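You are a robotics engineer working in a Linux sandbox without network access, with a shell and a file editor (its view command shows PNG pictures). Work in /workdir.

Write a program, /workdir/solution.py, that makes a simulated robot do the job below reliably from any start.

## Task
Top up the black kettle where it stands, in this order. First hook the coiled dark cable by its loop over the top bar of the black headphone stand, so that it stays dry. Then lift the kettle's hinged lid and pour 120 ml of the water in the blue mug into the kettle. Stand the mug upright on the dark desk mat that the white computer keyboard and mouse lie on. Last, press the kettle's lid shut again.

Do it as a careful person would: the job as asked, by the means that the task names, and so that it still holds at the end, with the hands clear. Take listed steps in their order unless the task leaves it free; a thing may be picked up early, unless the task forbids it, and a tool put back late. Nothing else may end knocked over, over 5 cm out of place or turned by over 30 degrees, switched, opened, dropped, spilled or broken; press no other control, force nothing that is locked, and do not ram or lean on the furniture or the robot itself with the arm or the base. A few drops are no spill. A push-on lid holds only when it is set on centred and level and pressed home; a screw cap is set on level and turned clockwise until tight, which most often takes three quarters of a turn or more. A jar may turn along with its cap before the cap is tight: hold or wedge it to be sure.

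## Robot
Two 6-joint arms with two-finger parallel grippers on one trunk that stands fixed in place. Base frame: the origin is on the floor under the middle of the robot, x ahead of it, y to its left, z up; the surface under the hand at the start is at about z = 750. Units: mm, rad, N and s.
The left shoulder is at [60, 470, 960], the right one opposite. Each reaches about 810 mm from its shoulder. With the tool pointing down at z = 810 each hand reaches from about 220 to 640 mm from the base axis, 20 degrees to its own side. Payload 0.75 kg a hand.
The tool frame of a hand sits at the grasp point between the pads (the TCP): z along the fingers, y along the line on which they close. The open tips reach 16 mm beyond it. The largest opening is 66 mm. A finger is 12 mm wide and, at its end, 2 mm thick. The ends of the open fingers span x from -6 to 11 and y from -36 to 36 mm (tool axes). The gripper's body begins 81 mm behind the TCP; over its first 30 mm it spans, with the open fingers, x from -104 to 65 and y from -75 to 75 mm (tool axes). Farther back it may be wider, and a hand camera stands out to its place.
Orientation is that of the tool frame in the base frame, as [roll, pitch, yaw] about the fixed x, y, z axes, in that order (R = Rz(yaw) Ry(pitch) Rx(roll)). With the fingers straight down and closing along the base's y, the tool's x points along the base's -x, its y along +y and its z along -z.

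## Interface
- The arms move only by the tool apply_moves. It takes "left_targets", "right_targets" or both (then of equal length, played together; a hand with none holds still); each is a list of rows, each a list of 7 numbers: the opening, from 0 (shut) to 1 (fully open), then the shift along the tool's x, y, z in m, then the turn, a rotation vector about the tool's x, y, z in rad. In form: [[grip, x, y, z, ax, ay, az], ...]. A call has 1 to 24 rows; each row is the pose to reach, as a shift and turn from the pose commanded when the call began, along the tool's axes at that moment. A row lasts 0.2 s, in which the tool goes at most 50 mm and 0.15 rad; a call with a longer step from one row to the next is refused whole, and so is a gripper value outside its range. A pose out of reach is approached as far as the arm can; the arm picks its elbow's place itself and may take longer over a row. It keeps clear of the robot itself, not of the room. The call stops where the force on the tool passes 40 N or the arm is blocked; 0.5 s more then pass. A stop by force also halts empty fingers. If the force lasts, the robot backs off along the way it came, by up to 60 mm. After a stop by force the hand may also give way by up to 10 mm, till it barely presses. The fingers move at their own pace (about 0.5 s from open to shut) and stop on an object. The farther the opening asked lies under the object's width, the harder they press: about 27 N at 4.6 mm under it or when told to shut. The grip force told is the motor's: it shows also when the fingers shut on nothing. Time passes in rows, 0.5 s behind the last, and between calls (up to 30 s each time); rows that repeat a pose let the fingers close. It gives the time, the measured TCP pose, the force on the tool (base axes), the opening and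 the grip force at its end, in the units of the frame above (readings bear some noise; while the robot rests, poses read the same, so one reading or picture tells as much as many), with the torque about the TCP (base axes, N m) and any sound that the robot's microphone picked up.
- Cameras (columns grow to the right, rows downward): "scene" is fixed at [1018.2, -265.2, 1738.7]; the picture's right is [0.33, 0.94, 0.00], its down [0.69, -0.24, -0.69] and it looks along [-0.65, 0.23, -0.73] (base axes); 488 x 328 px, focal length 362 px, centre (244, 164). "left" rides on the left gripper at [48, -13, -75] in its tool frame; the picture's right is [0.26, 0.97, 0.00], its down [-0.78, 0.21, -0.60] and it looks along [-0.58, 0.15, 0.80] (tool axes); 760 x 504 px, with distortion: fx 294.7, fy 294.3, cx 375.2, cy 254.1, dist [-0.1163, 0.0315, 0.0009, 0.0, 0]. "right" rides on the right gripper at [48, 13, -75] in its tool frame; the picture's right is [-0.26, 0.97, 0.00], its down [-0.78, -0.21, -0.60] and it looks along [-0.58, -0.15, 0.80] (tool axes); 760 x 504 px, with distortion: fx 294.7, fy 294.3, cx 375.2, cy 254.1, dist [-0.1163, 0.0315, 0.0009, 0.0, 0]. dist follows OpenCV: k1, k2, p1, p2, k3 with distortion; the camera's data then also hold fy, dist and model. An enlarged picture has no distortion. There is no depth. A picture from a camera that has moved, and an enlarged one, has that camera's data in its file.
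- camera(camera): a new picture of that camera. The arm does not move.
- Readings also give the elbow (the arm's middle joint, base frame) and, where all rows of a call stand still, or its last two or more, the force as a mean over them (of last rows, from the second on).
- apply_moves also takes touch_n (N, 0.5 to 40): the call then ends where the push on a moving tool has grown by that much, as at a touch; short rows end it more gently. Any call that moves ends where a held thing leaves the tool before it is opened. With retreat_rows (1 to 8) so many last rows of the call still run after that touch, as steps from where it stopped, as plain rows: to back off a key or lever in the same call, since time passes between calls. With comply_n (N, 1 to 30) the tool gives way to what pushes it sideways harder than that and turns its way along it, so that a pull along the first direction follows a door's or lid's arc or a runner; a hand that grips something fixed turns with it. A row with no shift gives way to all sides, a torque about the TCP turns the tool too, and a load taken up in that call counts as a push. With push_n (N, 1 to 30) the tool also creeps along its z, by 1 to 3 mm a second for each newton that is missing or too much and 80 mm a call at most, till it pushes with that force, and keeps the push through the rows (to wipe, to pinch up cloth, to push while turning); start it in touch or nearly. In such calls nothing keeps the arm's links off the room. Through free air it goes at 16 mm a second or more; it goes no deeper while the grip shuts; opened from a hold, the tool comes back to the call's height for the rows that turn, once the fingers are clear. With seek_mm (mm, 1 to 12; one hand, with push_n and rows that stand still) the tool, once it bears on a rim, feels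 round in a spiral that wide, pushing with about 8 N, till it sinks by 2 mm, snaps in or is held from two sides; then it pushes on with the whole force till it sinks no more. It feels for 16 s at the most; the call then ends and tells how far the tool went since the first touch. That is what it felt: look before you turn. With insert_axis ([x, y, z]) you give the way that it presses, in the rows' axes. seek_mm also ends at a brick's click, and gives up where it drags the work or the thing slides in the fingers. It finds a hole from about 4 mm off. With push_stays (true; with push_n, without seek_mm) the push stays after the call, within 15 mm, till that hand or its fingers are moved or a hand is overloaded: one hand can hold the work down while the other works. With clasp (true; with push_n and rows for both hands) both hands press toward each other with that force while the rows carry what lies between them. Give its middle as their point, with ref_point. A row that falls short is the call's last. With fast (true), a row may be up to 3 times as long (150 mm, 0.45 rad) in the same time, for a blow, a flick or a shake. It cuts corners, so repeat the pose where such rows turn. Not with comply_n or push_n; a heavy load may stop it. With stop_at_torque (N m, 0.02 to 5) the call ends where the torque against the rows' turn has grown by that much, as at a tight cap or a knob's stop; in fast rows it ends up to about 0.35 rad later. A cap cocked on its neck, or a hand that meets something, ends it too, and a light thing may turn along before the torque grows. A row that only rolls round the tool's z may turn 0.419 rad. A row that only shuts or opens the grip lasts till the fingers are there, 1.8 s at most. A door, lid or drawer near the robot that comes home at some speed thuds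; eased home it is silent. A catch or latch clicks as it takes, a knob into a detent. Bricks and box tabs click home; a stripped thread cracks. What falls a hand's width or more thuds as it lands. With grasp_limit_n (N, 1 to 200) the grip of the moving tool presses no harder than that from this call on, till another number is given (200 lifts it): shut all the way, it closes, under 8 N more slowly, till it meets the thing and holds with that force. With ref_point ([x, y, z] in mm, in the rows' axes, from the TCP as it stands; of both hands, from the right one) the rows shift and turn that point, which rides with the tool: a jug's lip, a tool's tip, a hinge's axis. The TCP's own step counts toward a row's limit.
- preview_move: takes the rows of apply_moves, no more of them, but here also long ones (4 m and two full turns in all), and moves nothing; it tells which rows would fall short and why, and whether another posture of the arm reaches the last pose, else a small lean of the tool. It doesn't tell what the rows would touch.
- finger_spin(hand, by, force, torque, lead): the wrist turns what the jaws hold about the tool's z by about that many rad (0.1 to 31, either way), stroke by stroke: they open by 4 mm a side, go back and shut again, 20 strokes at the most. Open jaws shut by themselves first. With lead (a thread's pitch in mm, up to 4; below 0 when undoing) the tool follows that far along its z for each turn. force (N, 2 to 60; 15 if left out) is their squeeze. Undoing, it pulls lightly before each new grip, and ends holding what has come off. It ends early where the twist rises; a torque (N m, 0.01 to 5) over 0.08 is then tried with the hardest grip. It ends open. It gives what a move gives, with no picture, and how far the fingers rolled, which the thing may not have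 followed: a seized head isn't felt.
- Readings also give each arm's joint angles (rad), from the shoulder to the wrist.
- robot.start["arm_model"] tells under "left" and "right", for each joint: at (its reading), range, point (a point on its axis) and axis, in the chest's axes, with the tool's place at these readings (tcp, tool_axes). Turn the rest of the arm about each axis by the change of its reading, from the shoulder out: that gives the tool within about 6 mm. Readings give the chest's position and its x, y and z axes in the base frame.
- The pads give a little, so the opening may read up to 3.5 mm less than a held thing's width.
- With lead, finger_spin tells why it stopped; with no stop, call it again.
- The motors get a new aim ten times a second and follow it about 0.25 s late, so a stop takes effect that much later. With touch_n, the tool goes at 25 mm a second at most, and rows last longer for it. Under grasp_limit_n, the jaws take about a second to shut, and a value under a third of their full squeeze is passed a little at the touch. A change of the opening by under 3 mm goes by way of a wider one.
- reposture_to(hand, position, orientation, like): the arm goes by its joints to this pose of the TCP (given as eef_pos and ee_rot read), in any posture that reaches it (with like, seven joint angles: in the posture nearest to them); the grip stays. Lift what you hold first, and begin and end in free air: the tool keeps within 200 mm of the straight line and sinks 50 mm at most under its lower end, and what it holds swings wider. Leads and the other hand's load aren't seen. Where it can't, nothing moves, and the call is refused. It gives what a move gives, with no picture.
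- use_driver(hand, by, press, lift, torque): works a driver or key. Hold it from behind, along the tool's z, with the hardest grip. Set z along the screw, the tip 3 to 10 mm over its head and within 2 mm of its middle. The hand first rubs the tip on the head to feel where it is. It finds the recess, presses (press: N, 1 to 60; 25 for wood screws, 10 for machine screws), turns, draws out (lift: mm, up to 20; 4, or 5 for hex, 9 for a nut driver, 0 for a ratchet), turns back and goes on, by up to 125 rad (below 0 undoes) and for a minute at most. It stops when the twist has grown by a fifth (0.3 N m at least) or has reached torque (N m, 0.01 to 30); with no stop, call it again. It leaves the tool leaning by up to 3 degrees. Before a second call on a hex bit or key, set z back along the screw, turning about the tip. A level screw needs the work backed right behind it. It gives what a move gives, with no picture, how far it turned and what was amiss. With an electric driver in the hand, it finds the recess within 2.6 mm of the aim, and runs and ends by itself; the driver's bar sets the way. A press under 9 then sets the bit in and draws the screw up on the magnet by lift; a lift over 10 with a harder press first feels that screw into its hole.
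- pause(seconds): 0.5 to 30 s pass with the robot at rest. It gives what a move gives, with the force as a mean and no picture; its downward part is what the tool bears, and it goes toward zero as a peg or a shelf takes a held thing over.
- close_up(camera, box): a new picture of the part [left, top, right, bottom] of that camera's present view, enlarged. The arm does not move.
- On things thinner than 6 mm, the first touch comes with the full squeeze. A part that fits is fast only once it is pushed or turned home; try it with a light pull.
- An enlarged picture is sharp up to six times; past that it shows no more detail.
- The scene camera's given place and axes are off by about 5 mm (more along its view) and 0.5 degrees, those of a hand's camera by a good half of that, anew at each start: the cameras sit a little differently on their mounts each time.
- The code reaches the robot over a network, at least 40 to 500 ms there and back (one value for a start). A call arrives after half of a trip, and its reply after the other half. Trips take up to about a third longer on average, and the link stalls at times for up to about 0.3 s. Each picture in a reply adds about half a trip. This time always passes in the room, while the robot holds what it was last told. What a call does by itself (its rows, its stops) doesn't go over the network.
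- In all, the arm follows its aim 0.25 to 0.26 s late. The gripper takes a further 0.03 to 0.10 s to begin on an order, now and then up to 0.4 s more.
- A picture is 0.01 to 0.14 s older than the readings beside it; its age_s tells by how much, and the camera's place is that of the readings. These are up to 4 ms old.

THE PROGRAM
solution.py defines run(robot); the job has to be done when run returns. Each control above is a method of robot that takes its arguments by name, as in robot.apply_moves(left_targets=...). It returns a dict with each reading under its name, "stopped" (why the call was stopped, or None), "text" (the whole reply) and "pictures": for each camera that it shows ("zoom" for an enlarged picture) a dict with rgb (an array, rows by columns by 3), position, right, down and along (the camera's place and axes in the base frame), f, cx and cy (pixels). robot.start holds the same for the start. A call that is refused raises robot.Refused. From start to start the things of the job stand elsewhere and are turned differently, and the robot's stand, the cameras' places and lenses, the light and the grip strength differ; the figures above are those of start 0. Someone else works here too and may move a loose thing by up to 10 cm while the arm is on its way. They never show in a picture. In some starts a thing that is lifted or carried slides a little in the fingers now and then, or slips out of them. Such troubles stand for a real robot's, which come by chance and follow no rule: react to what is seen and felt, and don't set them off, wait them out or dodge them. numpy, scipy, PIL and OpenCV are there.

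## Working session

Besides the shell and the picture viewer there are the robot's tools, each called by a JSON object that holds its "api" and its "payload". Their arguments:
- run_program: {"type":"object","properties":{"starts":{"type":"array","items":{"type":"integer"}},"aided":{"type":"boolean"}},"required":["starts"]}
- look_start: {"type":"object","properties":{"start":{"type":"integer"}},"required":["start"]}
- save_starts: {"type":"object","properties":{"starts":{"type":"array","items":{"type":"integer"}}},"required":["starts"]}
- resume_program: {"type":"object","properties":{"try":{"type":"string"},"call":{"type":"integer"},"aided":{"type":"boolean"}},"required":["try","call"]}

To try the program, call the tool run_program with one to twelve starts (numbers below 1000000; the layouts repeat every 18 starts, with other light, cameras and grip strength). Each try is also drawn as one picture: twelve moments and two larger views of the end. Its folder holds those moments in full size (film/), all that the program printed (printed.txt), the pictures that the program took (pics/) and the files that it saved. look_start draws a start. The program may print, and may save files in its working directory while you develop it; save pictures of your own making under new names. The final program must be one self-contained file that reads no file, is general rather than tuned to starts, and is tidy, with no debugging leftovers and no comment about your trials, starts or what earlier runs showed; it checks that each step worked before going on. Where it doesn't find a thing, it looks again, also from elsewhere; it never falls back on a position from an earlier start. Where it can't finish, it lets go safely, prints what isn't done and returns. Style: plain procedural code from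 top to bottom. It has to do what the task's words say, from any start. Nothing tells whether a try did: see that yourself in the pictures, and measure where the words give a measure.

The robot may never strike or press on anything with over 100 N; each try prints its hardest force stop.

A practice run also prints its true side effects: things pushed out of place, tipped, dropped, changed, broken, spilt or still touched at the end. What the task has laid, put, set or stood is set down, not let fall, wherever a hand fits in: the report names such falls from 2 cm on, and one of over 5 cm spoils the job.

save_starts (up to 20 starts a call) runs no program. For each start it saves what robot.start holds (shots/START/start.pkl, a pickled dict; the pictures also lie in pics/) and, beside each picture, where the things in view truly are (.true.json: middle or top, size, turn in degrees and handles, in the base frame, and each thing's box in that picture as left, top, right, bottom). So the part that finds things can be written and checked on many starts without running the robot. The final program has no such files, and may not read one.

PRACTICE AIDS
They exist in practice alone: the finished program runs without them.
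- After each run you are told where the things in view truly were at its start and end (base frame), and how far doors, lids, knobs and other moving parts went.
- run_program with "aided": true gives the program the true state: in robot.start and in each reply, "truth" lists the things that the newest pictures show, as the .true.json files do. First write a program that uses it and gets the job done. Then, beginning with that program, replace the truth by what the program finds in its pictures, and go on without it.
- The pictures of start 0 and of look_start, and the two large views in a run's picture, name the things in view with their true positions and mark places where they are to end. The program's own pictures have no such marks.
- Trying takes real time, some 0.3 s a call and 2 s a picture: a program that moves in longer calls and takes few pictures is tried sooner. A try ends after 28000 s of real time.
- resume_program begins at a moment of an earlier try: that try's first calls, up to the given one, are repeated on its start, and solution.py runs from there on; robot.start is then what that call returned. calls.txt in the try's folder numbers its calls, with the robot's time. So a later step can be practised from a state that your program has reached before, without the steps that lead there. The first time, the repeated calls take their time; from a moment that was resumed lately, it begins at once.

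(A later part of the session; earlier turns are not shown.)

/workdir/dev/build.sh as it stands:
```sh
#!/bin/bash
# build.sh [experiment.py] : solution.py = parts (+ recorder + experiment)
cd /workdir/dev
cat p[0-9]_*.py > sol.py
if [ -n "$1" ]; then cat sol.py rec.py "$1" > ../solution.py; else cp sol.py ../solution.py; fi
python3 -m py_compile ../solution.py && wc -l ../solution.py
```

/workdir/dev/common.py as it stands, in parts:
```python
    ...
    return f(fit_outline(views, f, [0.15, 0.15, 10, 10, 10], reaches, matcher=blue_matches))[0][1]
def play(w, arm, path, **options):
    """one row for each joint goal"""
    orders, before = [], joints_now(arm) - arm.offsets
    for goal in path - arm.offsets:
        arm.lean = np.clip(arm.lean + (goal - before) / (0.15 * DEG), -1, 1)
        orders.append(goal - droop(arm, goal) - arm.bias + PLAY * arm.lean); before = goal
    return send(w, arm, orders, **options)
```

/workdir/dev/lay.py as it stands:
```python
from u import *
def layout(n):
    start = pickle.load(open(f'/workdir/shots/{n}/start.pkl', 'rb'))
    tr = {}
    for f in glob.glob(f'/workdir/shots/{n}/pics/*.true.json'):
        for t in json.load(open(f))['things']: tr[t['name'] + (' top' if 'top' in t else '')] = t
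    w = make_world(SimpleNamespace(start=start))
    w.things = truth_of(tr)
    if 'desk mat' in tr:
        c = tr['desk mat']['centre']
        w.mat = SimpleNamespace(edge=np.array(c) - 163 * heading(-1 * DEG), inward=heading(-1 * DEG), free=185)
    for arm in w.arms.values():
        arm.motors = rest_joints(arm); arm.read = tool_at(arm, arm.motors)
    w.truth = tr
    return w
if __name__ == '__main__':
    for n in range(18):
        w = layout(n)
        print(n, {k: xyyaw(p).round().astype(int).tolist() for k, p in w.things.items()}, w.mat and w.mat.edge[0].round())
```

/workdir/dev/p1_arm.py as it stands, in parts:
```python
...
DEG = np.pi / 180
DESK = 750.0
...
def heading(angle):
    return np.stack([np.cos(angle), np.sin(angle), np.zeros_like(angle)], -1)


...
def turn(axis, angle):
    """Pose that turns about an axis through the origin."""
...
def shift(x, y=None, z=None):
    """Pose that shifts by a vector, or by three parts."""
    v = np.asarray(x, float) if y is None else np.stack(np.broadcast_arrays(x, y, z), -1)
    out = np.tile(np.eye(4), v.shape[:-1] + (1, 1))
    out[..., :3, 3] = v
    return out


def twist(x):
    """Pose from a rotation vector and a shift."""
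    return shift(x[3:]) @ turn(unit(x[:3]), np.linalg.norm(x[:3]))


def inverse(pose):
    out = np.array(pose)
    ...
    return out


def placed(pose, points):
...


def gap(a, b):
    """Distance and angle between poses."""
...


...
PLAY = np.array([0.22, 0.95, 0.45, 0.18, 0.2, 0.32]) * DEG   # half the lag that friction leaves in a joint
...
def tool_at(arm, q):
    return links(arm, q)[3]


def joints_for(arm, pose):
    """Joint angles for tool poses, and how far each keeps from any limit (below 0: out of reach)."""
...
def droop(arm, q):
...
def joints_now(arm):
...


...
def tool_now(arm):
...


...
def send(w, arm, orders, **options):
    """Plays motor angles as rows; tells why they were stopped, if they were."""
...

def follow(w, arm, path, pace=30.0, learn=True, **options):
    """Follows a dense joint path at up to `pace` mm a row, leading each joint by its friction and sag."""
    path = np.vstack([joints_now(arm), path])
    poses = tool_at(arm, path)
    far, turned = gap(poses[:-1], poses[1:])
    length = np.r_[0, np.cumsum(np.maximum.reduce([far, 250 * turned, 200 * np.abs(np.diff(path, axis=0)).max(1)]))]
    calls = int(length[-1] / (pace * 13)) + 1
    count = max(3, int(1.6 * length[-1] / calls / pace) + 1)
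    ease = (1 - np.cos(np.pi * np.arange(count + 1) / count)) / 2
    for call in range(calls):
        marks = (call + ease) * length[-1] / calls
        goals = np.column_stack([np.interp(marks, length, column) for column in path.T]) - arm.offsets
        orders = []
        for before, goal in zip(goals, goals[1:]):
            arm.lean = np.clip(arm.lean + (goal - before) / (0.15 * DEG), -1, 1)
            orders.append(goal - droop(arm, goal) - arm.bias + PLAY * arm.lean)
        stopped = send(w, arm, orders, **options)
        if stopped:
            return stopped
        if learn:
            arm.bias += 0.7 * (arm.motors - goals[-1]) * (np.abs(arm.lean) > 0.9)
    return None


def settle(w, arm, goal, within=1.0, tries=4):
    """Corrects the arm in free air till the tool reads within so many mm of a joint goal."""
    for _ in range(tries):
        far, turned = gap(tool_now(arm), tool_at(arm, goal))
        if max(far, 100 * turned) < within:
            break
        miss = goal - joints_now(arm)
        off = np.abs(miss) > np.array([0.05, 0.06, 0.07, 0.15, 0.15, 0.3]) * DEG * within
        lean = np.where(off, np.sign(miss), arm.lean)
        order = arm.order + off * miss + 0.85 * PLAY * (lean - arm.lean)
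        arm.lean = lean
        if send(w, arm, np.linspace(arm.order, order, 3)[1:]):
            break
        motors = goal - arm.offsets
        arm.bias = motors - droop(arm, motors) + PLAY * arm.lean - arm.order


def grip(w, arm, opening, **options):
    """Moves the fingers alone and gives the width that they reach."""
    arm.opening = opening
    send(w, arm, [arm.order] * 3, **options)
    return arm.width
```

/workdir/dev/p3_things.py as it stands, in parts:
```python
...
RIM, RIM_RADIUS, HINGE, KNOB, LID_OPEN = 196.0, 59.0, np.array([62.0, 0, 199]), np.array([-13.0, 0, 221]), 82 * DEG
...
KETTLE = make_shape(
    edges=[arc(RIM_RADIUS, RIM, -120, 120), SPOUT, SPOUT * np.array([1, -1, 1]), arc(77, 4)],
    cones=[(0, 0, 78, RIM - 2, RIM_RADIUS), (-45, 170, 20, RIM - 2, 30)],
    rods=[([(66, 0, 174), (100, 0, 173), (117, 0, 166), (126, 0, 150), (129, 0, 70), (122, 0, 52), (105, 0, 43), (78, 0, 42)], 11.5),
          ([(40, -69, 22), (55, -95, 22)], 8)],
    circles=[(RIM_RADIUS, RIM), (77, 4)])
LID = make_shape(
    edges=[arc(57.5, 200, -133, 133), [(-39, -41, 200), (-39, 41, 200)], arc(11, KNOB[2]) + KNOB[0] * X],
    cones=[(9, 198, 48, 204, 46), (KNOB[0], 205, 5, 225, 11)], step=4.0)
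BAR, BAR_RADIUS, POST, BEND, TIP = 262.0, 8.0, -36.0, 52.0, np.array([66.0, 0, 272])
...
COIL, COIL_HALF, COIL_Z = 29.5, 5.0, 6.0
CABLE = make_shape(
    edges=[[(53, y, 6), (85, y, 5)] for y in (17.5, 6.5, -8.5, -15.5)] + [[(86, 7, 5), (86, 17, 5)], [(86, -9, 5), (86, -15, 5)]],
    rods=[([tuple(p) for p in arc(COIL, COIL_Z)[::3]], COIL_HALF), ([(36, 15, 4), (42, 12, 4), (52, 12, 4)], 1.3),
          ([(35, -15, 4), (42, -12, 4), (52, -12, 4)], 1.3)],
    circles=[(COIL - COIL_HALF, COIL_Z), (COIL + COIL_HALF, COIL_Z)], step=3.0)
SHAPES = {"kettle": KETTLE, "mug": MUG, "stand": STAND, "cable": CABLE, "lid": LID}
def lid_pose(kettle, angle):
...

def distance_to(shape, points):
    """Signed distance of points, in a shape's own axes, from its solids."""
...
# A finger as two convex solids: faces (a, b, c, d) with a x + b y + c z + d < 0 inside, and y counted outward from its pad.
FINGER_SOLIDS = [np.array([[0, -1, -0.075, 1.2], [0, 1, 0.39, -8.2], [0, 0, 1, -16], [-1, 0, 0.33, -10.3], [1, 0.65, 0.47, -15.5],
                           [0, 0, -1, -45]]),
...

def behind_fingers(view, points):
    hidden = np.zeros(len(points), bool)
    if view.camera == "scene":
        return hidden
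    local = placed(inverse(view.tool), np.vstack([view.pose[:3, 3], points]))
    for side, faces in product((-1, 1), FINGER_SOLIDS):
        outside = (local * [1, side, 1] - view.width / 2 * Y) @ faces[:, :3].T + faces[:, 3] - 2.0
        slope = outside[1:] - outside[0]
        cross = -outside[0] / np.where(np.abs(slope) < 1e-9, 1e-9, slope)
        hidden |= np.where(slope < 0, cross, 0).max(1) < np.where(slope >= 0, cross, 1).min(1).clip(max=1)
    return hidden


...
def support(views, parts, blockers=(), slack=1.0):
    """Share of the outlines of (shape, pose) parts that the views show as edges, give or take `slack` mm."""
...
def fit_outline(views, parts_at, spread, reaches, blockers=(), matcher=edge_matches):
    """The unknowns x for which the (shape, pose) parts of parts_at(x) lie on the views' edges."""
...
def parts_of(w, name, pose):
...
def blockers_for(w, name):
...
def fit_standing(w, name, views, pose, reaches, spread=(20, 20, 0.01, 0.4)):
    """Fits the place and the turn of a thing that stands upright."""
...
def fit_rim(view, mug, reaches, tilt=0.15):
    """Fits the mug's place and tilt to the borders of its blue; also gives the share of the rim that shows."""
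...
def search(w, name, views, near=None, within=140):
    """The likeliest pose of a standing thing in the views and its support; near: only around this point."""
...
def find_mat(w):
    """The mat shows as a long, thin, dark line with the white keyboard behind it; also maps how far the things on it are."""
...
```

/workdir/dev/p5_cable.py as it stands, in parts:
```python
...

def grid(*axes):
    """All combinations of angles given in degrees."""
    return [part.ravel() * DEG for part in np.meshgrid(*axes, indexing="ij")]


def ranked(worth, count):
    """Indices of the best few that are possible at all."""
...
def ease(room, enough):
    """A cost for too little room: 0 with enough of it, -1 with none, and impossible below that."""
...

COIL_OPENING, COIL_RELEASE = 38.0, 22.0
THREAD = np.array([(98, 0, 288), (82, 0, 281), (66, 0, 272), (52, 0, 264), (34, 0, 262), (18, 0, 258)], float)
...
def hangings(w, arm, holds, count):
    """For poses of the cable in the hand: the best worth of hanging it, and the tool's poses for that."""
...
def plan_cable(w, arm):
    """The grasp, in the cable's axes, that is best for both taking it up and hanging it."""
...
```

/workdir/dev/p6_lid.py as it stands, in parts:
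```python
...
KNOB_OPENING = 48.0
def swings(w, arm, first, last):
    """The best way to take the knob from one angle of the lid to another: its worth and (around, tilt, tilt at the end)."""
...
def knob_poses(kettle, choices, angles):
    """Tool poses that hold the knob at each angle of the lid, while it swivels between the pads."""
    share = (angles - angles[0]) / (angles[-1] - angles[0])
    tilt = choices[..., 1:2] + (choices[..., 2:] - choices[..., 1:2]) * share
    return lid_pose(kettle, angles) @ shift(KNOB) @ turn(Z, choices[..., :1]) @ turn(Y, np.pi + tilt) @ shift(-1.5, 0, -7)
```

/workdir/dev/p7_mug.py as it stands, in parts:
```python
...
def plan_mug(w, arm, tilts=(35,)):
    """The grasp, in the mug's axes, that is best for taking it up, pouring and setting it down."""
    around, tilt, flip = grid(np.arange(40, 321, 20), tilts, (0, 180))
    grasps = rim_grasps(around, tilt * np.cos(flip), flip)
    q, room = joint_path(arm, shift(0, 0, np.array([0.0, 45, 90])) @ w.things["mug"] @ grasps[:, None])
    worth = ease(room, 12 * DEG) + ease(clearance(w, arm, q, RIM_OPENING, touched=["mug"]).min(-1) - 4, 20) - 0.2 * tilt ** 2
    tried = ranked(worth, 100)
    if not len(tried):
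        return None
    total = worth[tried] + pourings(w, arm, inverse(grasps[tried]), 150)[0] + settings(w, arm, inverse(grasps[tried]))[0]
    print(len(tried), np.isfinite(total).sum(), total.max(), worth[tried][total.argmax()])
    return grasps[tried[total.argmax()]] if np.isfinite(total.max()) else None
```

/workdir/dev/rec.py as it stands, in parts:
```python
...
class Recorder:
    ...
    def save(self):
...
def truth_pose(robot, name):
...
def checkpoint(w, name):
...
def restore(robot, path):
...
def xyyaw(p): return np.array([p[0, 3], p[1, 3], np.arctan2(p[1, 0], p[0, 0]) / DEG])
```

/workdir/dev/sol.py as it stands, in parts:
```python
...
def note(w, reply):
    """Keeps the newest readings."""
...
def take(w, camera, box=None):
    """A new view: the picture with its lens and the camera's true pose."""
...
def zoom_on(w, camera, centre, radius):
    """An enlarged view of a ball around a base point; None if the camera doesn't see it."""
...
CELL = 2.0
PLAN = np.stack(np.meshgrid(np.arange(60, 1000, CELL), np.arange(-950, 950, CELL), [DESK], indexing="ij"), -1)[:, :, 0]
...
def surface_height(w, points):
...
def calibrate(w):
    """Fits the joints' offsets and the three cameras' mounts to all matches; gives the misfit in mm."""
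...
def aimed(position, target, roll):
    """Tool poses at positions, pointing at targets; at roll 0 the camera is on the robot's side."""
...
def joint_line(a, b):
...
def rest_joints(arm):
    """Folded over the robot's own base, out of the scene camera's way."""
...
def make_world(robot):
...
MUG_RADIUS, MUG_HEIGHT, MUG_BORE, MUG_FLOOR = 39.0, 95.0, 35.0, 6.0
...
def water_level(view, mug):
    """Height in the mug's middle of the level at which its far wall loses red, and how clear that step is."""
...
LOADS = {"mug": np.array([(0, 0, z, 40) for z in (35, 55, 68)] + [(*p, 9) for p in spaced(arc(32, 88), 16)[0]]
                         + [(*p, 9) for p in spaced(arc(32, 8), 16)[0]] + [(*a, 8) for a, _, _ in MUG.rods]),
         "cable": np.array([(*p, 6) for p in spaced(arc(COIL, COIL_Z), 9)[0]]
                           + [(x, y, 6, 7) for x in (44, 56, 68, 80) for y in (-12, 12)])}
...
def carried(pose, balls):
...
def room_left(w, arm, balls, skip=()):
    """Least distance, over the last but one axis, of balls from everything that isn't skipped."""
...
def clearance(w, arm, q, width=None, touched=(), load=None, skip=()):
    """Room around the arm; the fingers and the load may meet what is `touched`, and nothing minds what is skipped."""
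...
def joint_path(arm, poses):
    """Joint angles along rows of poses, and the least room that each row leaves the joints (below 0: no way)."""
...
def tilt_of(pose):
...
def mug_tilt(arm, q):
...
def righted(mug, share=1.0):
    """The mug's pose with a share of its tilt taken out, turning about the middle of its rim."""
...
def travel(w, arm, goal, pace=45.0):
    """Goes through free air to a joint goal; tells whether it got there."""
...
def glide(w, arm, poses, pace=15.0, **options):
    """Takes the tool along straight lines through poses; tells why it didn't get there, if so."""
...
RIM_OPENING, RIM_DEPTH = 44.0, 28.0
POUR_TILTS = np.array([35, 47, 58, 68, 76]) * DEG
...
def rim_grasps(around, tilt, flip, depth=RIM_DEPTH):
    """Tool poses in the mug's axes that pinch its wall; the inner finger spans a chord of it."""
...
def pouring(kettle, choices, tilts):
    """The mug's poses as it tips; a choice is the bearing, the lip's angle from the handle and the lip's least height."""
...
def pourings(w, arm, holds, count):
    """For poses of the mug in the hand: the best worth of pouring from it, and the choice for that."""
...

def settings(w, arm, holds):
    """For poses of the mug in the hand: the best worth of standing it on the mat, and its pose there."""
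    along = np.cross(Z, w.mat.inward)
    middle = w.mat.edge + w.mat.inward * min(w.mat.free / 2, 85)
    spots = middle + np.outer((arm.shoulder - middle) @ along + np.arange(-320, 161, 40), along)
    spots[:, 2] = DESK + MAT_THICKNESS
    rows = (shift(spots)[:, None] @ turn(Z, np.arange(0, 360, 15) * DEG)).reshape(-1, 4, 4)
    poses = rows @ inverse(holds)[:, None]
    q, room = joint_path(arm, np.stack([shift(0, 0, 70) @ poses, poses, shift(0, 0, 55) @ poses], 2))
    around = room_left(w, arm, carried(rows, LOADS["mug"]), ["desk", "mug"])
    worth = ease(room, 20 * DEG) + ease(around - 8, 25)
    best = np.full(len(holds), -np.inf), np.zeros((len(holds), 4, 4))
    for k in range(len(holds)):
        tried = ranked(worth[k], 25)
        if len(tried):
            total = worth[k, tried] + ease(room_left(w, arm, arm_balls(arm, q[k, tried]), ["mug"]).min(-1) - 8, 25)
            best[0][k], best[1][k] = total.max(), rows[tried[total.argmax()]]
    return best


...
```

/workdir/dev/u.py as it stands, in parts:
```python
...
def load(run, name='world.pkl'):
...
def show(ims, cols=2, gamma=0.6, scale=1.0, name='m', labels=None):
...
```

View /workdir/pics/m.png

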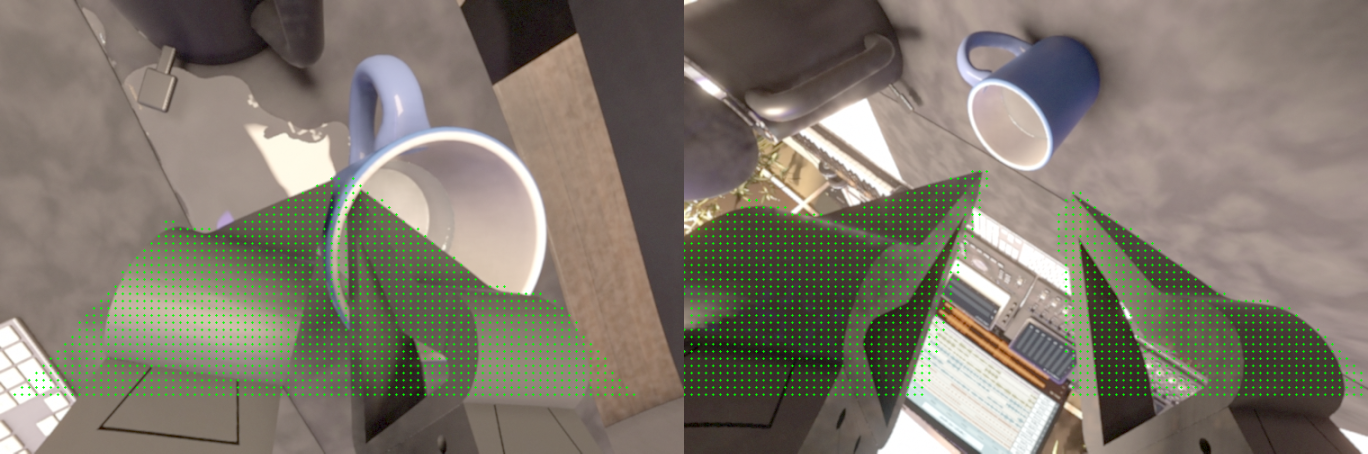

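```bash
cd /workdir/dev; python3 - <<'EOF'
s = open('p3_things.py').read()
old = s[s.index('FINGER_SOLIDS = '):s.index('def behind_fingers')]
s = s.replace(old, '''FINGER_SOLIDS = np.array([[[0, -1, -0.075, 1.2], [0, 1, 0.39, -8.2], [0, 0, 1, -16], [-1, 0, 0.33, -10.3], [1, 0.38, 0.33, -13], [0, 0, -1, -49]],
                          [[0, -1, -0.075, 1.2], [0, 1, 0, -26], [0, 0, 1, 45], [-1, 0, 0, -30], [1, 0, 0, -24], [0, 0, -1, -72]]])


''')
open('p3_things.py', 'w').write(s)
s = open('p1_arm.py').read()
old = s[s.index('def settle'):s.index('def grip(')]
s = s.replace(old, '')
old = s[s.index('def follow('):s.index('def grip(')]
s = s.replace(old, '''def play(w, arm, path, **options):
    """Goes to one joint goal a row, leading each joint by its friction and sag."""
    goals, orders = np.vstack([joints_now(arm), path]) - arm.offsets, []
    for before, goal in zip(goals, goals[1:]):
        arm.lean = np.clip(arm.lean + (goal - before) / (0.15 * DEG), -1, 1)
        orders.append(goal - droop(arm, goal) - arm.bias + PLAY * arm.lean)
    return send(w, arm, orders, **options)


def follow(w, arm, path, pace=30.0, learn=True, **options):
    """Follows a dense joint path at up to `pace` mm a row; in free air it learns from where it comes to rest."""
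    path = np.vstack([joints_now(arm), path])
    poses = tool_at(arm, path)
    far, turned = gap(poses[:-1], poses[1:])
    length = np.r_[0, np.cumsum(np.maximum.reduce([far, 250 * turned, 200 * np.abs(np.diff(path, axis=0)).max(1)]))]
    calls = int(length[-1] / (pace * 13)) + 1
    count = max(3, int(1.6 * length[-1] / calls / pace) + 1)
    progress = (1 - np.cos(np.pi * np.arange(1, count + 1) / count)) / 2
    for call in range(calls):
        goals = np.column_stack([np.interp((call + progress) * length[-1] / calls, length, column) for column in path.T])
        stopped = play(w, arm, goals, **options)
        if stopped:
            return stopped
        if learn:
            arm.bias += 0.7 * (joints_now(arm) - goals[-1]) * (np.abs(arm.lean) > 0.9)
    return None


''')
open('p1_arm.py', 'w').write(s)
EOF
git mv 2>/dev/null; mv p7_mug.py p8_mug.py; mv p6_lid.py p7_lid.py; mv p5_cable.py p6_cable.py
python3 - <<'EOF'
s = open('/workdir/dev/p6_cable.py').read()
helpers = s[s.index('def grid'):s.index('COIL_OPENING')]
s = s.replace(helpers, '').replace("    print(len(tried), np.isfinite(total).sum(), total.max(), worth[tried][total.argmax()])\n", '')
s = s.rstrip('\n') + '''


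def take_cable(w, arm):
    """Tries to pinch the coil and lift it; tells whether the hand has it."""
    grasp = plan_cable(w, arm)
    if grasp is None:
        return False
    arm.opening = COIL_OPENING
    if not close_in(w, arm, "cable", shift(0, 0, np.array([75.0, 28, -1])) @ grasp):
        return False
    hold = inverse(tool_now(arm)) @ w.things["cable"]
    if not 3 < grip(w, arm, 0) < 18:
        grip(w, arm, COIL_OPENING)
    glide(w, arm, shift(0, 0, 70) @ tool_now(arm), 12)
    if 3 < arm.width < 18:
        arm.load = SimpleNamespace(name="cable", pose=hold)
    return arm.load is not None


def seat_cable(arm, view):
    """Fits the way that the coil sits in the fingers; tells whether it is still there."""
    def moved(x):
        return view.tool @ shift(x[3:]) @ twist(np.r_[x[:3], 0, 0, 0]) @ arm.load.pose
    if arm.width < 3:
        return False
    pose = moved(fit_outline([view], lambda x: [(CABLE, moved(x))], [0.08, 0.15, 0.12, 3, 1.5, 3], (5, 3, 2)))
    if support([view], [(CABLE, pose)], (), 1.5) > SURE:
        arm.load.pose = inverse(view.tool) @ pose
    return True


def thread_cable(w, arm):
    """Tries to take the loop over the bar and let it go there; tells whether it got that far."""
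    seat_cable(arm, take(w, arm.hand))
    worth, poses = hangings(w, arm, arm.load.pose[None], 400)
    if not np.isfinite(worth[0]):
        return False
    loops = inverse(w.things["stand"]) @ poses[0] @ arm.load.pose
    if not travel(w, arm, joints_for(arm, poses[0, 0])[0], 30):
        return False
    for ahead in (loops[:2], loops[2:]):
        view, before = take(w, arm.hand), tool_now(arm)
        if not seat_cable(arm, view) or not confirm(w, "stand", view):
            return False
        way = w.things["stand"] @ ahead @ inverse(arm.load.pose)
        if glide(w, arm, way, 8) or gap(tool_now(arm), way[-1])[0] > 10 or arm.width < 3:
            glide(w, arm, np.concatenate([way[-2::-1], [before]]), 8, learn=False)
            return False
    grip(w, arm, COIL_RELEASE)
    arm.load = None
    del w.things["cable"]
    glide(w, arm, tool_now(arm) @ shift(0, 0, -60), 8)
    return True


def hanging_support(w, view):
    """How well a view shows the cable's loop around the bar, hanging in the likeliest way."""
    def hung(x):
        return (w.things["stand"] @ shift(x[0], x[1], BAR + BAR_RADIUS) @ turn(Z, x[2]) @ turn(Y, x[3] + np.pi / 2)
                @ shift(COIL - COIL_HALF, 0, 0) @ turn(Z, x[4]) @ shift(0, 0, -COIL_Z))
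    guesses = [np.array([along, 0, swing * DEG, 0, spin * DEG])
               for along, swing, spin in product(range(-20, 60, 8), (-45, -22, 0, 22, 45), (-35, 0, 35))]
    guesses.sort(key=lambda x: -support([view], [(CABLE, hung(x))], (), 4))
    fits = [guess + fit_outline([view], lambda x: [(CABLE, hung(guess + x))], [5, 4, 0.2, 0.15, 0.3], (5, 3, 2)) for guess in guesses[:3]]
    return max(support([view], [(CABLE, hung(x))], (), 1.5) for x in fits)


def cable_hangs(w, arm):
    """Looks at the bar, from more than one side if need be."""
    stand = w.things["stand"]
    facing = np.arctan2(stand[1, 0], stand[0, 0]) / DEG
    for sides in ((-40, -20, 0, 20, 40, 145, 215), (-55, -35, 125, 145), (35, 55, 215, 235)):
        view = watch(w, arm, placed(stand, np.array([[20, 0, BAR - 25]]))[0], 130, (0, 15, 30, 45), facing + np.array(sides))
        if view and confirm(w, "stand", view) and hanging_support(w, view) > SURE:
            return True
    return False


def hang_cable(w):
    arm = nearest_arm(w, "stand")
    for _ in range(6):
        last = w.things["cable"]
        if arm.load or take_cable(w, arm):
            if thread_cable(w, arm):
                if cable_hangs(w, arm):
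                    return rest(w, arm)
                w.things["cable"] = shift(w.things["stand"][:3, 3])
            elif arm.width > 3:
                look_for(w, arm, "stand")
                continue
        arm.load = None
        look_for(w, arm, "cable")
    raise RuntimeError("the cable doesn't get onto the bar")


'''
s = s.replace("        last = w.things[\"cable\"]\n", "")
open('/workdir/dev/p6_cable.py', 'w').write(s)
open('/workdir/dev/p5_look.py', 'w').write('''# ---------------------------------------------------------------- choosing poses, and looking again

''' + helpers + '''SURE = 0.27   # the support from which a thing counts as seen


def nearest_arm(w, name):
    return min(w.arms.values(), key=lambda arm: np.linalg.norm(arm.shoulder - w.things[name][:3, 3]))


def rest(w, arm):
    if not (travel(w, arm, rest_joints(arm)) or travel(w, arm, rest_joints(arm))):
        raise RuntimeError(f"the {arm.hand} arm finds no way back")


def watch(w, arm, target, distance, elevations=(50, 65, 80), bearings=range(0, 360, 30)):
    """A view of a target by the hand's camera from one of these directions; None if the arm can't get there."""
    bearing, elevation, roll = grid(bearings, elevations, np.arange(0, 360, 30))
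    toward = np.cos(elevation)[:, None] * heading(bearing) + np.sin(elevation)[:, None] * Z
    q, room = joints_for(arm, aimed(target + distance * toward, target, roll))
    sight = target + np.linspace(0.5, 1, 4)[:, None] * distance * toward[:, None]
    blocked = distance_to(KETTLE, placed(inverse(w.things["kettle"]), sight)).min(-1) < 25 if "kettle" in w.things else 0
    worth = ease(room, 15 * DEG) + ease(clearance(w, arm, q) - 15, 25) - 0.15 * np.abs(q - joints_now(arm)).max(-1) - blocked
    for k in ranked(worth, 3):
        if travel(w, arm, q[k], 20 if arm.load else 45):
            return take(w, arm.hand)
    return None


def confirm(w, name, view):
    """Fits a thing anew to a close view; tells whether it is still about where it was."""
    pose = fit_standing(w, name, [view], w.things[name], (7, 4, 2.5, 1.5), (8, 8, 2, 0.1))
    seen = support([view], parts_of(w, name, pose), blockers_for(w, name), 1.5) > SURE
    if name == "mug":
        rim, share = fit_rim(view, pose, (5, 3, 1.5), 0.002)
        pose[:3, 3], seen = rim[:3, 3], share > 0.2
    if seen:
        w.things[name] = pose
    return seen


def look_for(w, arm, name):
    """Finds a thing near where it was last: from where the hand is, and then from other sides."""
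    near = w.things[name][:3, 3]
    middle = near + SHAPES[name].middle[2] * Z
    for bearings in (None, range(0, 360, 30), (60, 90, 120), (240, 270, 300), (150, 180, 210, 330, 0, 30)):
        view = take(w, arm.hand) if bearings is None else watch(w, arm, middle, 150 + SHAPES[name].size, bearings=bearings)
        if view:
            pose, share = search(w, name, [view], near)
            if share > SURE + 0.05:
                w.things[name] = pose
                return
    raise RuntimeError(f"the {name} can't be found")


def find_things(w):
    """Finds the mat and the things in the survey, and takes further views while anything is missing."""
    spots = [(x, y, DESK + 60) for x in (330, 520) for y in (-380, 280, -120, 60)]
    while True:
        if w.mat is None:
            w.mat = find_mat(w)
            if w.mat:
                calibrate(w)
        for name in ("kettle", "mug", "stand", "cable"):
            if name not in w.things:
                pose, share = search(w, name, w.views)
                if share > SURE:
                    w.things[name] = pose
        missing = [name for name in ("kettle", "mug", "stand", "cable") if name not in w.things] + ["mat"] * (w.mat is None)
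        if not missing:
            return
        if not spots:
            raise RuntimeError("can't find the " + " or the ".join(missing))
        for spot in (spots.pop(0), spots.pop(0)):
            arm = w.arms["left" if spot[1] > 0 else "right"]
            goal = joints_for(arm, aimed(np.array([spot[0] - 60, 0.7 * spot[1] - 110 * arm.side, 1100]), spot, 0.0))[0]
            if not follow(w, arm, joint_line(joints_now(arm), goal), 45):
                w.views.append(take(w, arm.hand))
            follow(w, arm, joint_line(joints_now(arm), rest_joints(arm)), 45)


def close_in(w, arm, name, stages):
    """Takes the hand through poses given in a thing's axes, looking before each whether the thing is still there."""
    if not travel(w, arm, joints_for(arm, w.things[name] @ stages[0])[0]):
        return False
    way = []
    for number, stage in enumerate(stages[1:], 2):
        way.append(tool_now(arm))
        if (not confirm(w, name, take(w, arm.hand))
                or glide(w, arm, w.things[name] @ stage, 10, learn=number < len(stages))
                or gap(tool_now(arm), w.things[name] @ stage)[0] > 9):
            glide(w, arm, way[::-1], 12, learn=False)
            return False
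    return True


''')

s = open('/workdir/dev/p7_lid.py').read()
s = s.replace("shift(-1.5, 0, -7)", "shift(-1.5, 0, -3)")
s = s.rstrip('\n') + '''


def see_lid(w, arm):
    """Looks at the kettle from above and finds its place and the angle of its lid."""
    for attempt in range(3):
        view = watch(w, arm, w.things["kettle"][:3, 3] + (RIM + 30) * Z, 150 + 30 * attempt, (35, 50, 65))
        if view is None:
            continue
        kettle = fit_outline_of_kettle(w, view)
        if kettle:
            return
        look_for(w, arm, "kettle")
    raise RuntimeError("the kettle's lid can't be seen")


def fit_outline_of_kettle(w, view):
    def parts(x):
        kettle = shift(x[:3]) @ w.things["kettle"] @ turn(Z, x[3])
        return [(KETTLE, kettle), (LID, lid_pose(kettle, angle + x[4]))]
    body = [(KETTLE, w.things["kettle"])]
    angle = max(np.arange(0, 86, 4) * DEG, key=lambda a: support([view], [(LID, lid_pose(w.things["kettle"], a))], body, 4))
    x = fit_outline([view], parts, [8, 8, 2, 0.1, 0.1], (7, 4, 2.5, 1.5), blockers_for(w, "kettle"))
    if support([view], parts(x), blockers_for(w, "kettle"), 1.5) < SURE:
        return False
    w.things["kettle"], w.lid = parts(x)[0][1], angle + x[4]
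    return True


def swing_lid(w, last):
    """Tries to take the lid by its knob to an angle, and lets go; gives the arm, with the tool's pose at the knob if it got there."""
    plans = {hand: swings(w, arm, w.lid, last) for hand, arm in w.arms.items()}
    arm = w.arms[max(plans, key=lambda hand: plans[hand][0])]
    worth, choice = plans[arm.hand]
    if not np.isfinite(worth):
        raise RuntimeError("neither arm can work the kettle's lid")
    for other in w.arms.values():
        if other is not arm:
            rest(w, other)
    poses = knob_poses(np.eye(4), choice, np.linspace(w.lid, last, 12))
    arm.opening = KNOB_OPENING
    if close_in(w, arm, "kettle", poses[0] @ shift(0, 0, np.array([-75.0, -35, 0]))):
        if 15 < grip(w, arm, 0, grasp_limit_n=10) < 29 and not glide(w, arm, w.things["kettle"] @ poses[1:], 8, learn=False):
            w.lid = last
        grip(w, arm, KNOB_OPENING, grasp_limit_n=200)
        glide(w, arm, tool_now(arm) @ shift(0, 0, -50), 10)
    return arm


def open_lid(w):
    for _ in range(4):
        arm = swing_lid(w, LID_OPEN - 2 * DEG)
        see_lid(w, arm)
        if w.lid > LID_OPEN - 9 * DEG:
            return rest(w, arm)
    raise RuntimeError("the kettle's lid doesn't open")


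def press_lid(w, arm):
    """Presses the knob straight down with the shut fingertips."""
    tilt, around = grid((0, 12, 24), np.arange(0, 360, 15))
    tips = shift(KNOB + 3 * Z) @ turn(Z, around) @ turn(Y, np.pi + tilt) @ shift(-1.5, 0, -16)
    stages = shift(0, 0, np.array([50.0, 15, 2])) @ tips[:, None]
    q, room = joint_path(arm, w.things["kettle"] @ stages)
    worth = ease(room, 25 * DEG) + ease(clearance(w, arm, q, 0, touched=["lid"]).min(-1) - 3, 15) - 2 * tilt ** 2
    arm.opening = 0
    for k in ranked(worth - 0.1 * np.abs(q[:, 0] - joints_now(arm)).max(-1), 1):
        if close_in(w, arm, "kettle", stages[k]):
            over = tool_now(arm)
            glide(w, arm, shift(0, 0, -10) @ over, 2, learn=False)
            glide(w, arm, shift(0, 0, 50) @ over, 10)


def shut_lid(w):
    for _ in range(4):
        arm = swing_lid(w, 0.0) if w.lid > 8 * DEG else nearest_arm(w, "kettle")
        if w.lid <= 8 * DEG:
            press_lid(w, arm)
        see_lid(w, arm)
        if w.lid < 2.5 * DEG:
            return rest(w, arm)
    raise RuntimeError("the kettle's lid doesn't shut")


'''
open('/workdir/dev/p7_lid.py', 'w').write(s)
EOF
cat p8_mug.py | head -5
```

```text
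# ---------------------------------------------------------------- the mug

RIM_OPENING, RIM_DEPTH = 44.0, 28.0
POUR_TILTS = np.array([35, 47, 58, 68, 76]) * DEG
PAD = spaced([(-26.8, 0, -50), (-5, 0, 16), (8, 0, 16), (39, 0, -50)], 0.5)[0]
```

```bash
cd /workdir/dev; python3 - <<'EOF'
s = open('p8_mug.py').read()
s = s[:s.index('def settings(')] + '''def settings(w, arm, holds, spots):
    """For poses of the mug in the hand: the best worth of standing it on one of the spots, and its pose there."""
    rows = (shift(spots)[:, None] @ turn(Z, np.arange(0, 360, 15) * DEG)).reshape(-1, 4, 4)
    poses = rows @ inverse(holds)[:, None]
    q, room = joint_path(arm, np.stack([shift(0, 0, 70) @ poses, poses], 2))
    around = room_left(w, arm, carried(rows, LOADS["mug"]), ["desk", "mug"])
    inside = np.abs((rows[:, :3, 3] - w.mat.edge) @ w.mat.inward)
    worth = ease(room, 20 * DEG) + ease(around - 8, 30) + 0.5 * ease(inside - MUG_RADIUS, 50)
    best = np.full(len(holds), -np.inf), np.zeros((len(holds), 4, 4))
    for k in range(len(holds)):
        tried = ranked(worth[k], 25)
        if len(tried):
            total = worth[k, tried] + ease(clearance(w, arm, q[k, tried], RIM_OPENING, skip=["mug"]).min(-1) - 8, 25)
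            best[0][k], best[1][k] = total.max(), rows[tried[total.argmax()]]
    return best


def desk_spots(w, depths):
    """Places for the mug at these distances behind the mat's edge, or before it."""
    along = np.arange(w.mat.ends[0] + 80, w.mat.ends[1] - 80, 30)[:, None] * np.cross(Z, w.mat.inward)
    spots = np.vstack([w.mat.edge + depth * w.mat.inward + along for depth in depths])
    spots[:, 2] = surface_height(w, spots)
    return spots


def on_mat(w):
    return desk_spots(w, (58, 75, 95))


def grasps_at(w, arm, mugs):
    """The rim grasps, in the mug's axes, and their worth for each of the mug's poses."""
    around, flip = grid(np.arange(40, 321, 20), (0, 180))
    grasps = rim_grasps(around, RIM_TILT * np.cos(flip), flip)
    q, room = joint_path(arm, shift(0, 0, np.array([0.0, 45, 95])) @ mugs[..., None, None, :, :] @ grasps[:, None])
    worth, able = ease(room, 12 * DEG), room > 0
    worth[able] += ease(clearance(w, arm, q[able], RIM_OPENING, skip=["mug"]).min(-1) - 4, 20)
    return grasps, worth


def plan_mug(w, arm, spots, pours, mug=None):
    """The best worth and grasp for taking the mug up, perhaps pouring, and standing it on one of the spots."""
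    grasps, worth = grasps_at(w, arm, w.things["mug"] if mug is None else mug)
    tried = ranked(worth, 30)
    if not len(tried):
        return -np.inf, None
    holds = np.array([seated(inverse(grasp)) for grasp in grasps[tried]])
    total = worth[tried] + settings(w, arm, holds, spots)[0] + (pourings(w, arm, holds, 150)[0] if pours else 0)
    return total.max(), grasps[tried[total.argmax()]]


def seated(hold):
    """How the mug sits in the fingers once they bear its weight."""
    return hold


def water_in(level, tilt):
    """Millilitres in the tilted mug when the water stands at this level in its middle."""
    across = np.arange(0.25 - MUG_BORE, MUG_BORE, 0.5)
    depth = np.maximum(np.asarray(level)[..., None] - MUG_FLOOR + across * np.tan(tilt)[..., None], 0)
    return depth @ np.sqrt(MUG_BORE ** 2 - across ** 2) / 1000


def tilt_to_keep(water):
    """The tilt at which the mug stops pouring with so many ml left."""
    tilts = np.arange(85, 20, -0.5) * DEG
    return np.interp(water, water_in(MUG_HEIGHT - MUG_BORE * np.tan(tilts), tilts) + BRIM, tilts)


def gauge(w, arm):
    """Looks into the standing mug from a slant, finds its place and gives the millilitres in it."""
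    for bearings in (range(0, 360, 30), (60, 90, 120), (240, 270, 300), (150, 180, 210)):
        view = watch(w, arm, w.things["mug"][:3, 3] + MUG_HEIGHT * Z, 110, (50, 57), bearings)
        if view and not confirm(w, "mug", view):
            look_for(w, arm, "mug")
        elif view:
            view = zoom_on(w, arm.hand, w.things["mug"][:3, 3] + 60 * Z, 70)
            mug, share = fit_rim(view, w.things["mug"], (4, 2, 1), 0.03)
            level, clarity = water_level(view, mug)
            if share > 0.3 and clarity > 0.035 and tilt_of(mug) < 5 * DEG:
                return water_in(level, 0.0)
    raise RuntimeError("the water in the mug can't be seen")


def seat_mug(w, arm):
    """Fits the way that the mug sits in the fingers, and gives the view; an error if it isn't there."""
    view, before = take(w, arm.hand), inverse(arm.load.pose)[:3, 3]
    mug, share = fit_rim(view, view.tool @ arm.load.pose, (10, 6, 3, 1.5))
    if share < 0.25:
        mug, share = fit_rim(view, view.tool @ arm.load.pose, (20, 15, 10, 6, 3, 1.5))
    if arm.width < 2.5 or share < 0.2:
        return None
    pinch = (inverse(mug) @ view.tool)[:3, 3]
    w.things["mug"] = mug @ turn(Z, np.arctan2(pinch[1], pinch[0]) - np.arctan2(before[1], before[0]))
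    arm.load.pose = inverse(view.tool) @ w.things["mug"]
    return view


def take_mug(w, arm, spots, pours):
    """Pinches the mug's rim and lifts it, so that it can go on to one of the spots."""
    for _ in range(5):
        worth, grasp = plan_mug(w, arm, spots, pours)
        if not np.isfinite(worth):
            break
        arm.opening = RIM_OPENING
        if close_in(w, arm, "mug", shift(0, 0, np.array([95.0, 42, 0])) @ grasp):
            standing, hold = w.things["mug"], inverse(tool_now(arm)) @ w.things["mug"]
            if 4 < grip(w, arm, 0) < 13:
                arm.load = SimpleNamespace(name="mug", pose=hold)
                glide(w, arm, shift(0, 0, 18) @ tool_now(arm), 4)
                if seat_mug(w, arm) and not glide(w, arm, shift(0, 0, 40) @ righted(w.things["mug"]) @ inverse(arm.load.pose), 8):
                    if seat_mug(w, arm):
                        return
                if arm.width > 2.5:
                    glide(w, arm, standing @ inverse(arm.load.pose), 4, learn=False)
                arm.load, w.things["mug"] = None, standing
            grip(w, arm, RIM_OPENING)
            glide(w, arm, shift(0, 0, 70) @ tool_now(arm), 10)
        look_for(w, arm, "mug")
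    raise RuntimeError("the mug can't be taken up")


def set_mug(w, arm, spots):
    """Stands the held mug on one of the spots and takes the hand off it."""
    worth, places = settings(w, arm, arm.load.pose[None], spots)
    if not (np.isfinite(worth[0]) and travel(w, arm, joints_for(arm, shift(0, 0, 60) @ places[0] @ inverse(arm.load.pose))[0], 18)):
        raise RuntimeError("there is no way to set the mug down")
    for height, pace in ((14, 8), (-4, 2.5)):
        if not seat_mug(w, arm):
            raise RuntimeError("the mug has left the fingers")
        glide(w, arm, shift(0, 0, height) @ places[0] @ inverse(arm.load.pose), pace, learn=height > 0)
    grip(w, arm, RIM_OPENING)
    arm.load, w.things["mug"] = None, places[0]
    glide(w, arm, shift(0, 0, 70) @ tool_now(arm), 8)


def other_arm(w, arm):
    return next(other for other in w.arms.values() if other is not arm)


def over_kettle(w, arm):
    """Brings the mug to the kettle's mouth, tilted short of spilling; gives the choice of `pouring` for it."""
    for _ in range(3):
        worth, choices = pourings(w, arm, arm.load.pose[None], 400)
        ready = pouring(w.things["kettle"], choices[0], POUR_TILTS[:1])[0]
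        if not np.isfinite(worth[0]):
            break
        if travel(w, arm, joints_for(arm, ready @ inverse(arm.load.pose))[0], 18):
            view = seat_mug(w, arm)
            if not view:
                raise RuntimeError("the mug has left the fingers")
            if confirm(w, "kettle", view):
                return choices[0]
            see_lid(w, other_arm(w, arm))
            rest(w, other_arm(w, arm))
    raise RuntimeError("the mug can't be brought over the kettle")


def tip(w, arm, choice, tilt):
    """Tips the mug to a tilt and back, briskly, as a slow stream would cling to its side; gives the tilt reached."""
    tilts = np.linspace(POUR_TILTS[0] + 5 * DEG, tilt, 5)
    poses = pouring(w.things["kettle"], choice, tilts) @ inverse(arm.load.pose)
    q = joints_for(arm, poses)[0]
    if glide(w, arm, poses[0], 5) or gap(tool_now(arm), poses[0])[0] > 8:
        return None
    note(w, w.robot.pause(seconds=1.5))
    if not play(w, arm, q[1:]):
        note(w, w.robot.pause(seconds=2.5))
    reached = tilt_of(tool_now(arm) @ arm.load.pose)
    play(w, arm, q[np.searchsorted(tilts, reached - 3 * DEG).clip(min=1) - 1::-1])
    return reached


def water_held(w, arm):
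    """Rights the held mug and gives the millilitres that the hand's camera sees in it, or None."""
    mug = tool_now(arm) @ arm.load.pose
    ways = shift(0, 0, np.arange(0.0, 90, 15))[:, None] @ np.array([righted(mug, share) for share in (0.85, 0.7, 0.55)])
    q, room = joints_for(arm, ways.reshape(-1, 4, 4) @ inverse(arm.load.pose))
    worth = ease(room, 8 * DEG) + ease(clearance(w, arm, q) - 5, 20) - mug_tilt(arm, q)
    for k in ranked(worth, 2):
        if travel(w, arm, q[k], 12):
            note(w, w.robot.pause(seconds=4))
            if not seat_mug(w, arm):
                raise RuntimeError("the mug has left the fingers")
            view = zoom_on(w, arm.hand, w.things["mug"][:3, 3] + 70 * w.things["mug"][:3, 2], 35)
            level, clarity = water_level(view, w.things["mug"])
            if clarity > 0.02:
                return water_in(level, tilt_of(w.things["mug"]))
    return None


def pour(w, arm, water, keep):
    """Pours from the held mug, with `water` ml in it, till about `keep` ml are left."""
    lag, spare = 0.0, 4.0
    for _ in range(4):
        if water < keep + 6:
            return
        reached = tip(w, arm, over_kettle(w, arm), tilt_to_keep(keep + spare) + lag)
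        if reached is None:
            continue
        seen = water_held(w, arm)
        if seen is None:
            return
        if seen < water - 3:
            lag = np.clip(reached - tilt_to_keep(seen), -4 * DEG, 4 * DEG)
        water, spare = seen, 0.0


def pouring_arm(w):
    """The arm that is to pour; where the nearer one can't do it well, that one first stands the mug within the other's reach."""
    near = nearest_arm(w, "mug")
    far = other_arm(w, near)
    worth = plan_mug(w, near, on_mat(w), True)[0]
    if worth > -1.2:
        return near
    spots = desk_spots(w, (-230, -190, -150, -110, -60, 58, 85))
    spots = spots[room_left(w, near, carried(shift(spots), LOADS["mug"][:3]), ["desk", "mug"]) > 35]
    both = np.minimum(*(grasps_at(w, arm, shift(spots))[1].max(-1) for arm in (near, far)))
    spots = spots[ranked(both, 4)]
    worths = [min(plan_mug(w, far, on_mat(w), True, shift(spot) @ turn(Z, yaw))[0] for yaw in (0.0,)) for spot in spots]
    if not worths or max(worths) < worth + 0.3:
        return near
    relay = spots[np.argmax(worths)][None]
    take_mug(w, near, relay, False)
    set_mug(w, near, relay)
    rest(w, near)
    gauge(w, far)
    return far


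def top_up(w):
    full = water = gauge(w, nearest_arm(w, "mug"))
    if full < TOP_UP + 15:
        raise RuntimeError("there is too little water in the mug")
    arm = pouring_arm(w)
    for _ in range(3):
        take_mug(w, arm, on_mat(w), True)
        pour(w, arm, water, full - TOP_UP)
        set_mug(w, arm, on_mat(w))
        water = gauge(w, arm)
        if full - water > TOP_UP - 10 and (w.things["mug"][:3, 3] - w.mat.edge) @ w.mat.inward > MUG_RADIUS:
            print(f"poured {full - water:.0f} ml")
            return rest(w, arm)
    raise RuntimeError(f"only {full - water:.0f} ml are poured")


'''
s = s.replace("RIM_OPENING, RIM_DEPTH = 44.0, 28.0\n", "TOP_UP, BRIM = 120.0, 9.0   # ml to pour, and ml that stay heaped behind the lip\nRIM_OPENING, RIM_DEPTH, RIM_TILT = 44.0, 28.0, 35 * DEG\n")
open('p8_mug.py', 'w').write(s)
open('p9_run.py', 'w').write('''# ---------------------------------------------------------------- the job

def let_go(w):
    """Sets down whatever is held and takes the hands away."""
    for arm in w.arms.values():
        try:
            if arm.load and arm.load.name == "mug" and arm.width > 2.5:
                set_mug(w, arm, desk_spots(w, (-200, -150, -100, 58, 85)))
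            elif arm.load and arm.width > 2.5:
                lying = w.things["cable"] @ inverse(arm.load.pose)
                if travel(w, arm, joints_for(arm, shift(0, 0, 70) @ lying)[0]) and not glide(w, arm, lying, 8):
                    grip(w, arm, COIL_OPENING)
                    arm.load = None
                    glide(w, arm, shift(0, 0, 70) @ lying)
            if not arm.load:
                rest(w, arm)
        except (RuntimeError, w.robot.Refused) as error:
            print(f"the {arm.hand} hand stays where it is: {error}")


def run(robot):
    steps = [(survey, None), (find_things, None), (hang_cable, "hang the cable"), (open_lid, "open the lid"),
             (top_up, "pour the water and stand the mug on the mat"), (shut_lid, "shut the lid")]
    w = make_world(robot)
    for number, (step, _) in enumerate(steps):
        try:
            step(w)
        except (RuntimeError, robot.Refused) as error:
            print(f"{error}; not done: " + ", ".join(words for _, words in steps[number:] if words))
            let_go(w)
            return
    print("done")
''')
EOF
cat > e6.py <<'EOF'
def traced(name, show=None):
    f = globals()[name]
    def g(*a, **k):
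        t0 = time.process_time(); r = f(*a, **k)
        print('  ' * 2, f'[{len(ROBOT.log) - 1}] {name}', *[x for x in a if isinstance(x, (str, float, int))], *[x.hand for x in a if hasattr(x, 'hand')], '->', show(r, *a, **k) if show else r, f'({time.process_time() - t0:.1f}s)')
        return r
    globals()[name] = g
def tr(name):
    t = truth_pose(ROBOT, name)
    return t and {k: t[k] for k in ('centre', 'top', 'yaw', 'tilt', 'now') if k in t}
def sup(w, name, view): return round(support([view], parts_of(w, name, w.things[name]), blockers_for(w, name), 1.5), 2)
def trace_all():
    traced('confirm', lambda r, w, name, view: (r, sup(w, name, view), xyyaw(w.things[name]), round(w.things[name][2, 3], 1), tr(name)))
    traced('search', lambda r, w, name, *a: (r[0] is not None and xyyaw(r[0]), round(r[1], 2), tr(name)))
    traced('calibrate'); traced('find_mat', lambda r, w: r and (r.edge, r.inward, r.ends))
    traced('travel'); traced('watch', lambda r, *a, **k: r is not None)
    traced('glide', lambda r, w, arm, poses, *a, **k: (r, 'off', tool_now(arm)[:3, 3] - np.reshape(poses, (-1, 4, 4))[-1][:3, 3], 'F', ROBOT.last.get(arm.hand + '_force'), 'w', arm.width))
    traced('grip'); traced('hanging_support'); traced('gauge'); traced('water_held'); traced('water_level')
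    traced('seat_cable', lambda r, arm, view: (r, round(support([view], [(CABLE, view.tool @ arm.load.pose)], (), 1.5), 2), arm.load.pose[:3, 3], arm.load.pose[:3, 2], tr('cable')))
    traced('seat_mug', lambda r, w, arm: (r is not None, round(tilt_of(w.things['mug']) / DEG, 1), placed(arm.load.pose, np.array([[0, 0, 95.]]))[0], arm.load.pose[:3, 2], xyyaw(w.things['mug']), tr('mug')))
    traced('fit_kettle', lambda r, w, view: (r, sup(w, 'kettle', view), xyyaw(w.things['kettle']), round(w.lid / DEG, 1), tr('lid')))
    traced('plan_mug', lambda r, *a: round(r[0], 2)); traced('swings', lambda r, *a: (round(r[0], 2), r[1] is not None and r[1] / DEG))
    traced('plan_cable', lambda r, *a: r is not None and r[:3, 2])
    traced('over_kettle', lambda r, *a: r / [DEG, DEG, 1]); traced('tip', lambda r, w, arm, c, t: (round(t / DEG, 1), r and round(r / DEG, 1)))
    f = globals()['take']
    def keep(w, *a):
        v = f(w, *a); v.call = len(ROBOT.log) - 1; SHOTS.append(v); v.things = dict(w.things); v.lid = w.lid
        v.loads = {h: arm.load and (arm.load.name, arm.load.pose) for h, arm in w.arms.items()}
        return v
    globals()['take'] = keep
SHOTS = []
def run(robot):
    global ROBOT
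    robot = ROBOT = Recorder(robot)
    trace_all()
    w = restore(robot, RESUME) if RESUME else make_world(robot)
    try:
        for step in STEPS:
            print('==', step); globals()[step](w)
            if step != 'survey': checkpoint(w, step)
    except Exception:
        traceback.print_exc(file=sys.stdout)
    finally:
        robot.save()
        for v in SHOTS: v.cache = {}
        pickle.dump([v for v in SHOTS if not any(v is u for u in w.views)], open('shots.pkl', 'wb'))
EOF
sed -i 's/fit_outline_of_kettle/fit_kettle/g' p7_lid.py
cat > go.sh <<'EOF'
#!/bin/bash
# go.sh "steps" [resume pickle] [extra file]
cd /workdir/dev
( cat e6.py; echo "STEPS = '$1'.split()"; if [ -n "$2" ]; then echo "RESUME = '$(ls /workdir/runs/$2)'"; else echo "RESUME = None"; fi; [ -n "$3" ] && cat $3 ) > e_now.py
./build.sh e_now.py
EOF
chmod +x go.sh; ./go.sh "survey find_things hang_cable open_lid top_up shut_lid"
cat > t22.py <<'EOF'
from lay import *
for n in map(int, sys.argv[1:]):
    w = layout(n)
    if len(w.things) < 4 or not w.mat: print(n, 'missing', w.things.keys()); continue
    inside = (PLAN - w.mat.edge) @ w.mat.inward
    right = w.truth['desk mat']['centre'][1] - 600
    w.mat.ends = (right, 700); w.mat.clutter = CELL * ndimage.distance_transform_edt(~((inside > 185) | ((inside > 30) & (PLAN[..., 1] < right + 135))))
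    L, R = w.arms['left'], w.arms['right']
    t = time.time(); c = plan_cable(w, R) is not None; del w.things['cable']
    s = [round(swings(w, a, 0, LID_OPEN)[0], 2) for a in (L, R)]
    w.lid = LID_OPEN
    t = time.time(); print(n, 'cable', c, 'lid', s, 'mug', round(plan_mug(w, L, on_mat(w), True)[0], 2), round(time.time() - t, 1), flush=True)
EOF
(python3 t22.py 0 1 2 3 4 5 6 7 8 > /tmp/a.txt & python3 t22.py 9 10 11 12 13 14 15 16 17 > /tmp/b.txt; wait); cat /tmp/a.txt /tmp/b.txt
```

```text
1863 ../solution.py
0 cable True lid [np.float64(-0.39), np.float64(-0.86)] mug -inf 1.6
1 cable True lid [-inf, np.float64(-0.14)] mug -0.5 1.7
2 cable True lid [-inf, np.float64(-0.15)] mug -0.08 2.7
3 cable True lid [-inf, np.float64(-0.93)] mug -0.19 2.6
4 cable True lid [-inf, np.float64(-0.12)] mug -0.19 2.7
5 cable True lid [np.float64(-0.21), np.float64(-0.23)] mug -0.78 2.7
6 cable True lid [np.float64(-0.41), np.float64(-0.22)] mug -0.19 4.1
7 cable True lid [np.float64(-0.22), np.float64(-0.26)] mug -1.37 3.0
8 cable True lid [-inf, np.float64(-0.22)] mug -0.29 1.7
9 cable True lid [-inf, np.float64(-0.29)] mug -0.08 4.2
10 cable True lid [np.float64(-0.22), np.float64(-0.39)] mug -1.11 2.9
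11 cable True lid [-inf, np.float64(-0.18)] mug -0.29 1.4
12 cable True lid [np.float64(-0.26), -inf] mug -0.25 5.1
13 cable True lid [-inf, np.float64(-0.54)] mug -0.19 3.4
14 cable True lid [np.float64(-0.26), np.float64(-0.27)] mug -0.21 4.5
15 cable True lid [-inf, np.float64(-0.29)] mug -0.19 4.0
16 cable True lid [np.float64(-0.27), np.float64(-0.34)] mug -0.08 4.7
17 cable True lid [np.float64(-0.28), np.float64(-0.85)] mug -1.44 3.4
```

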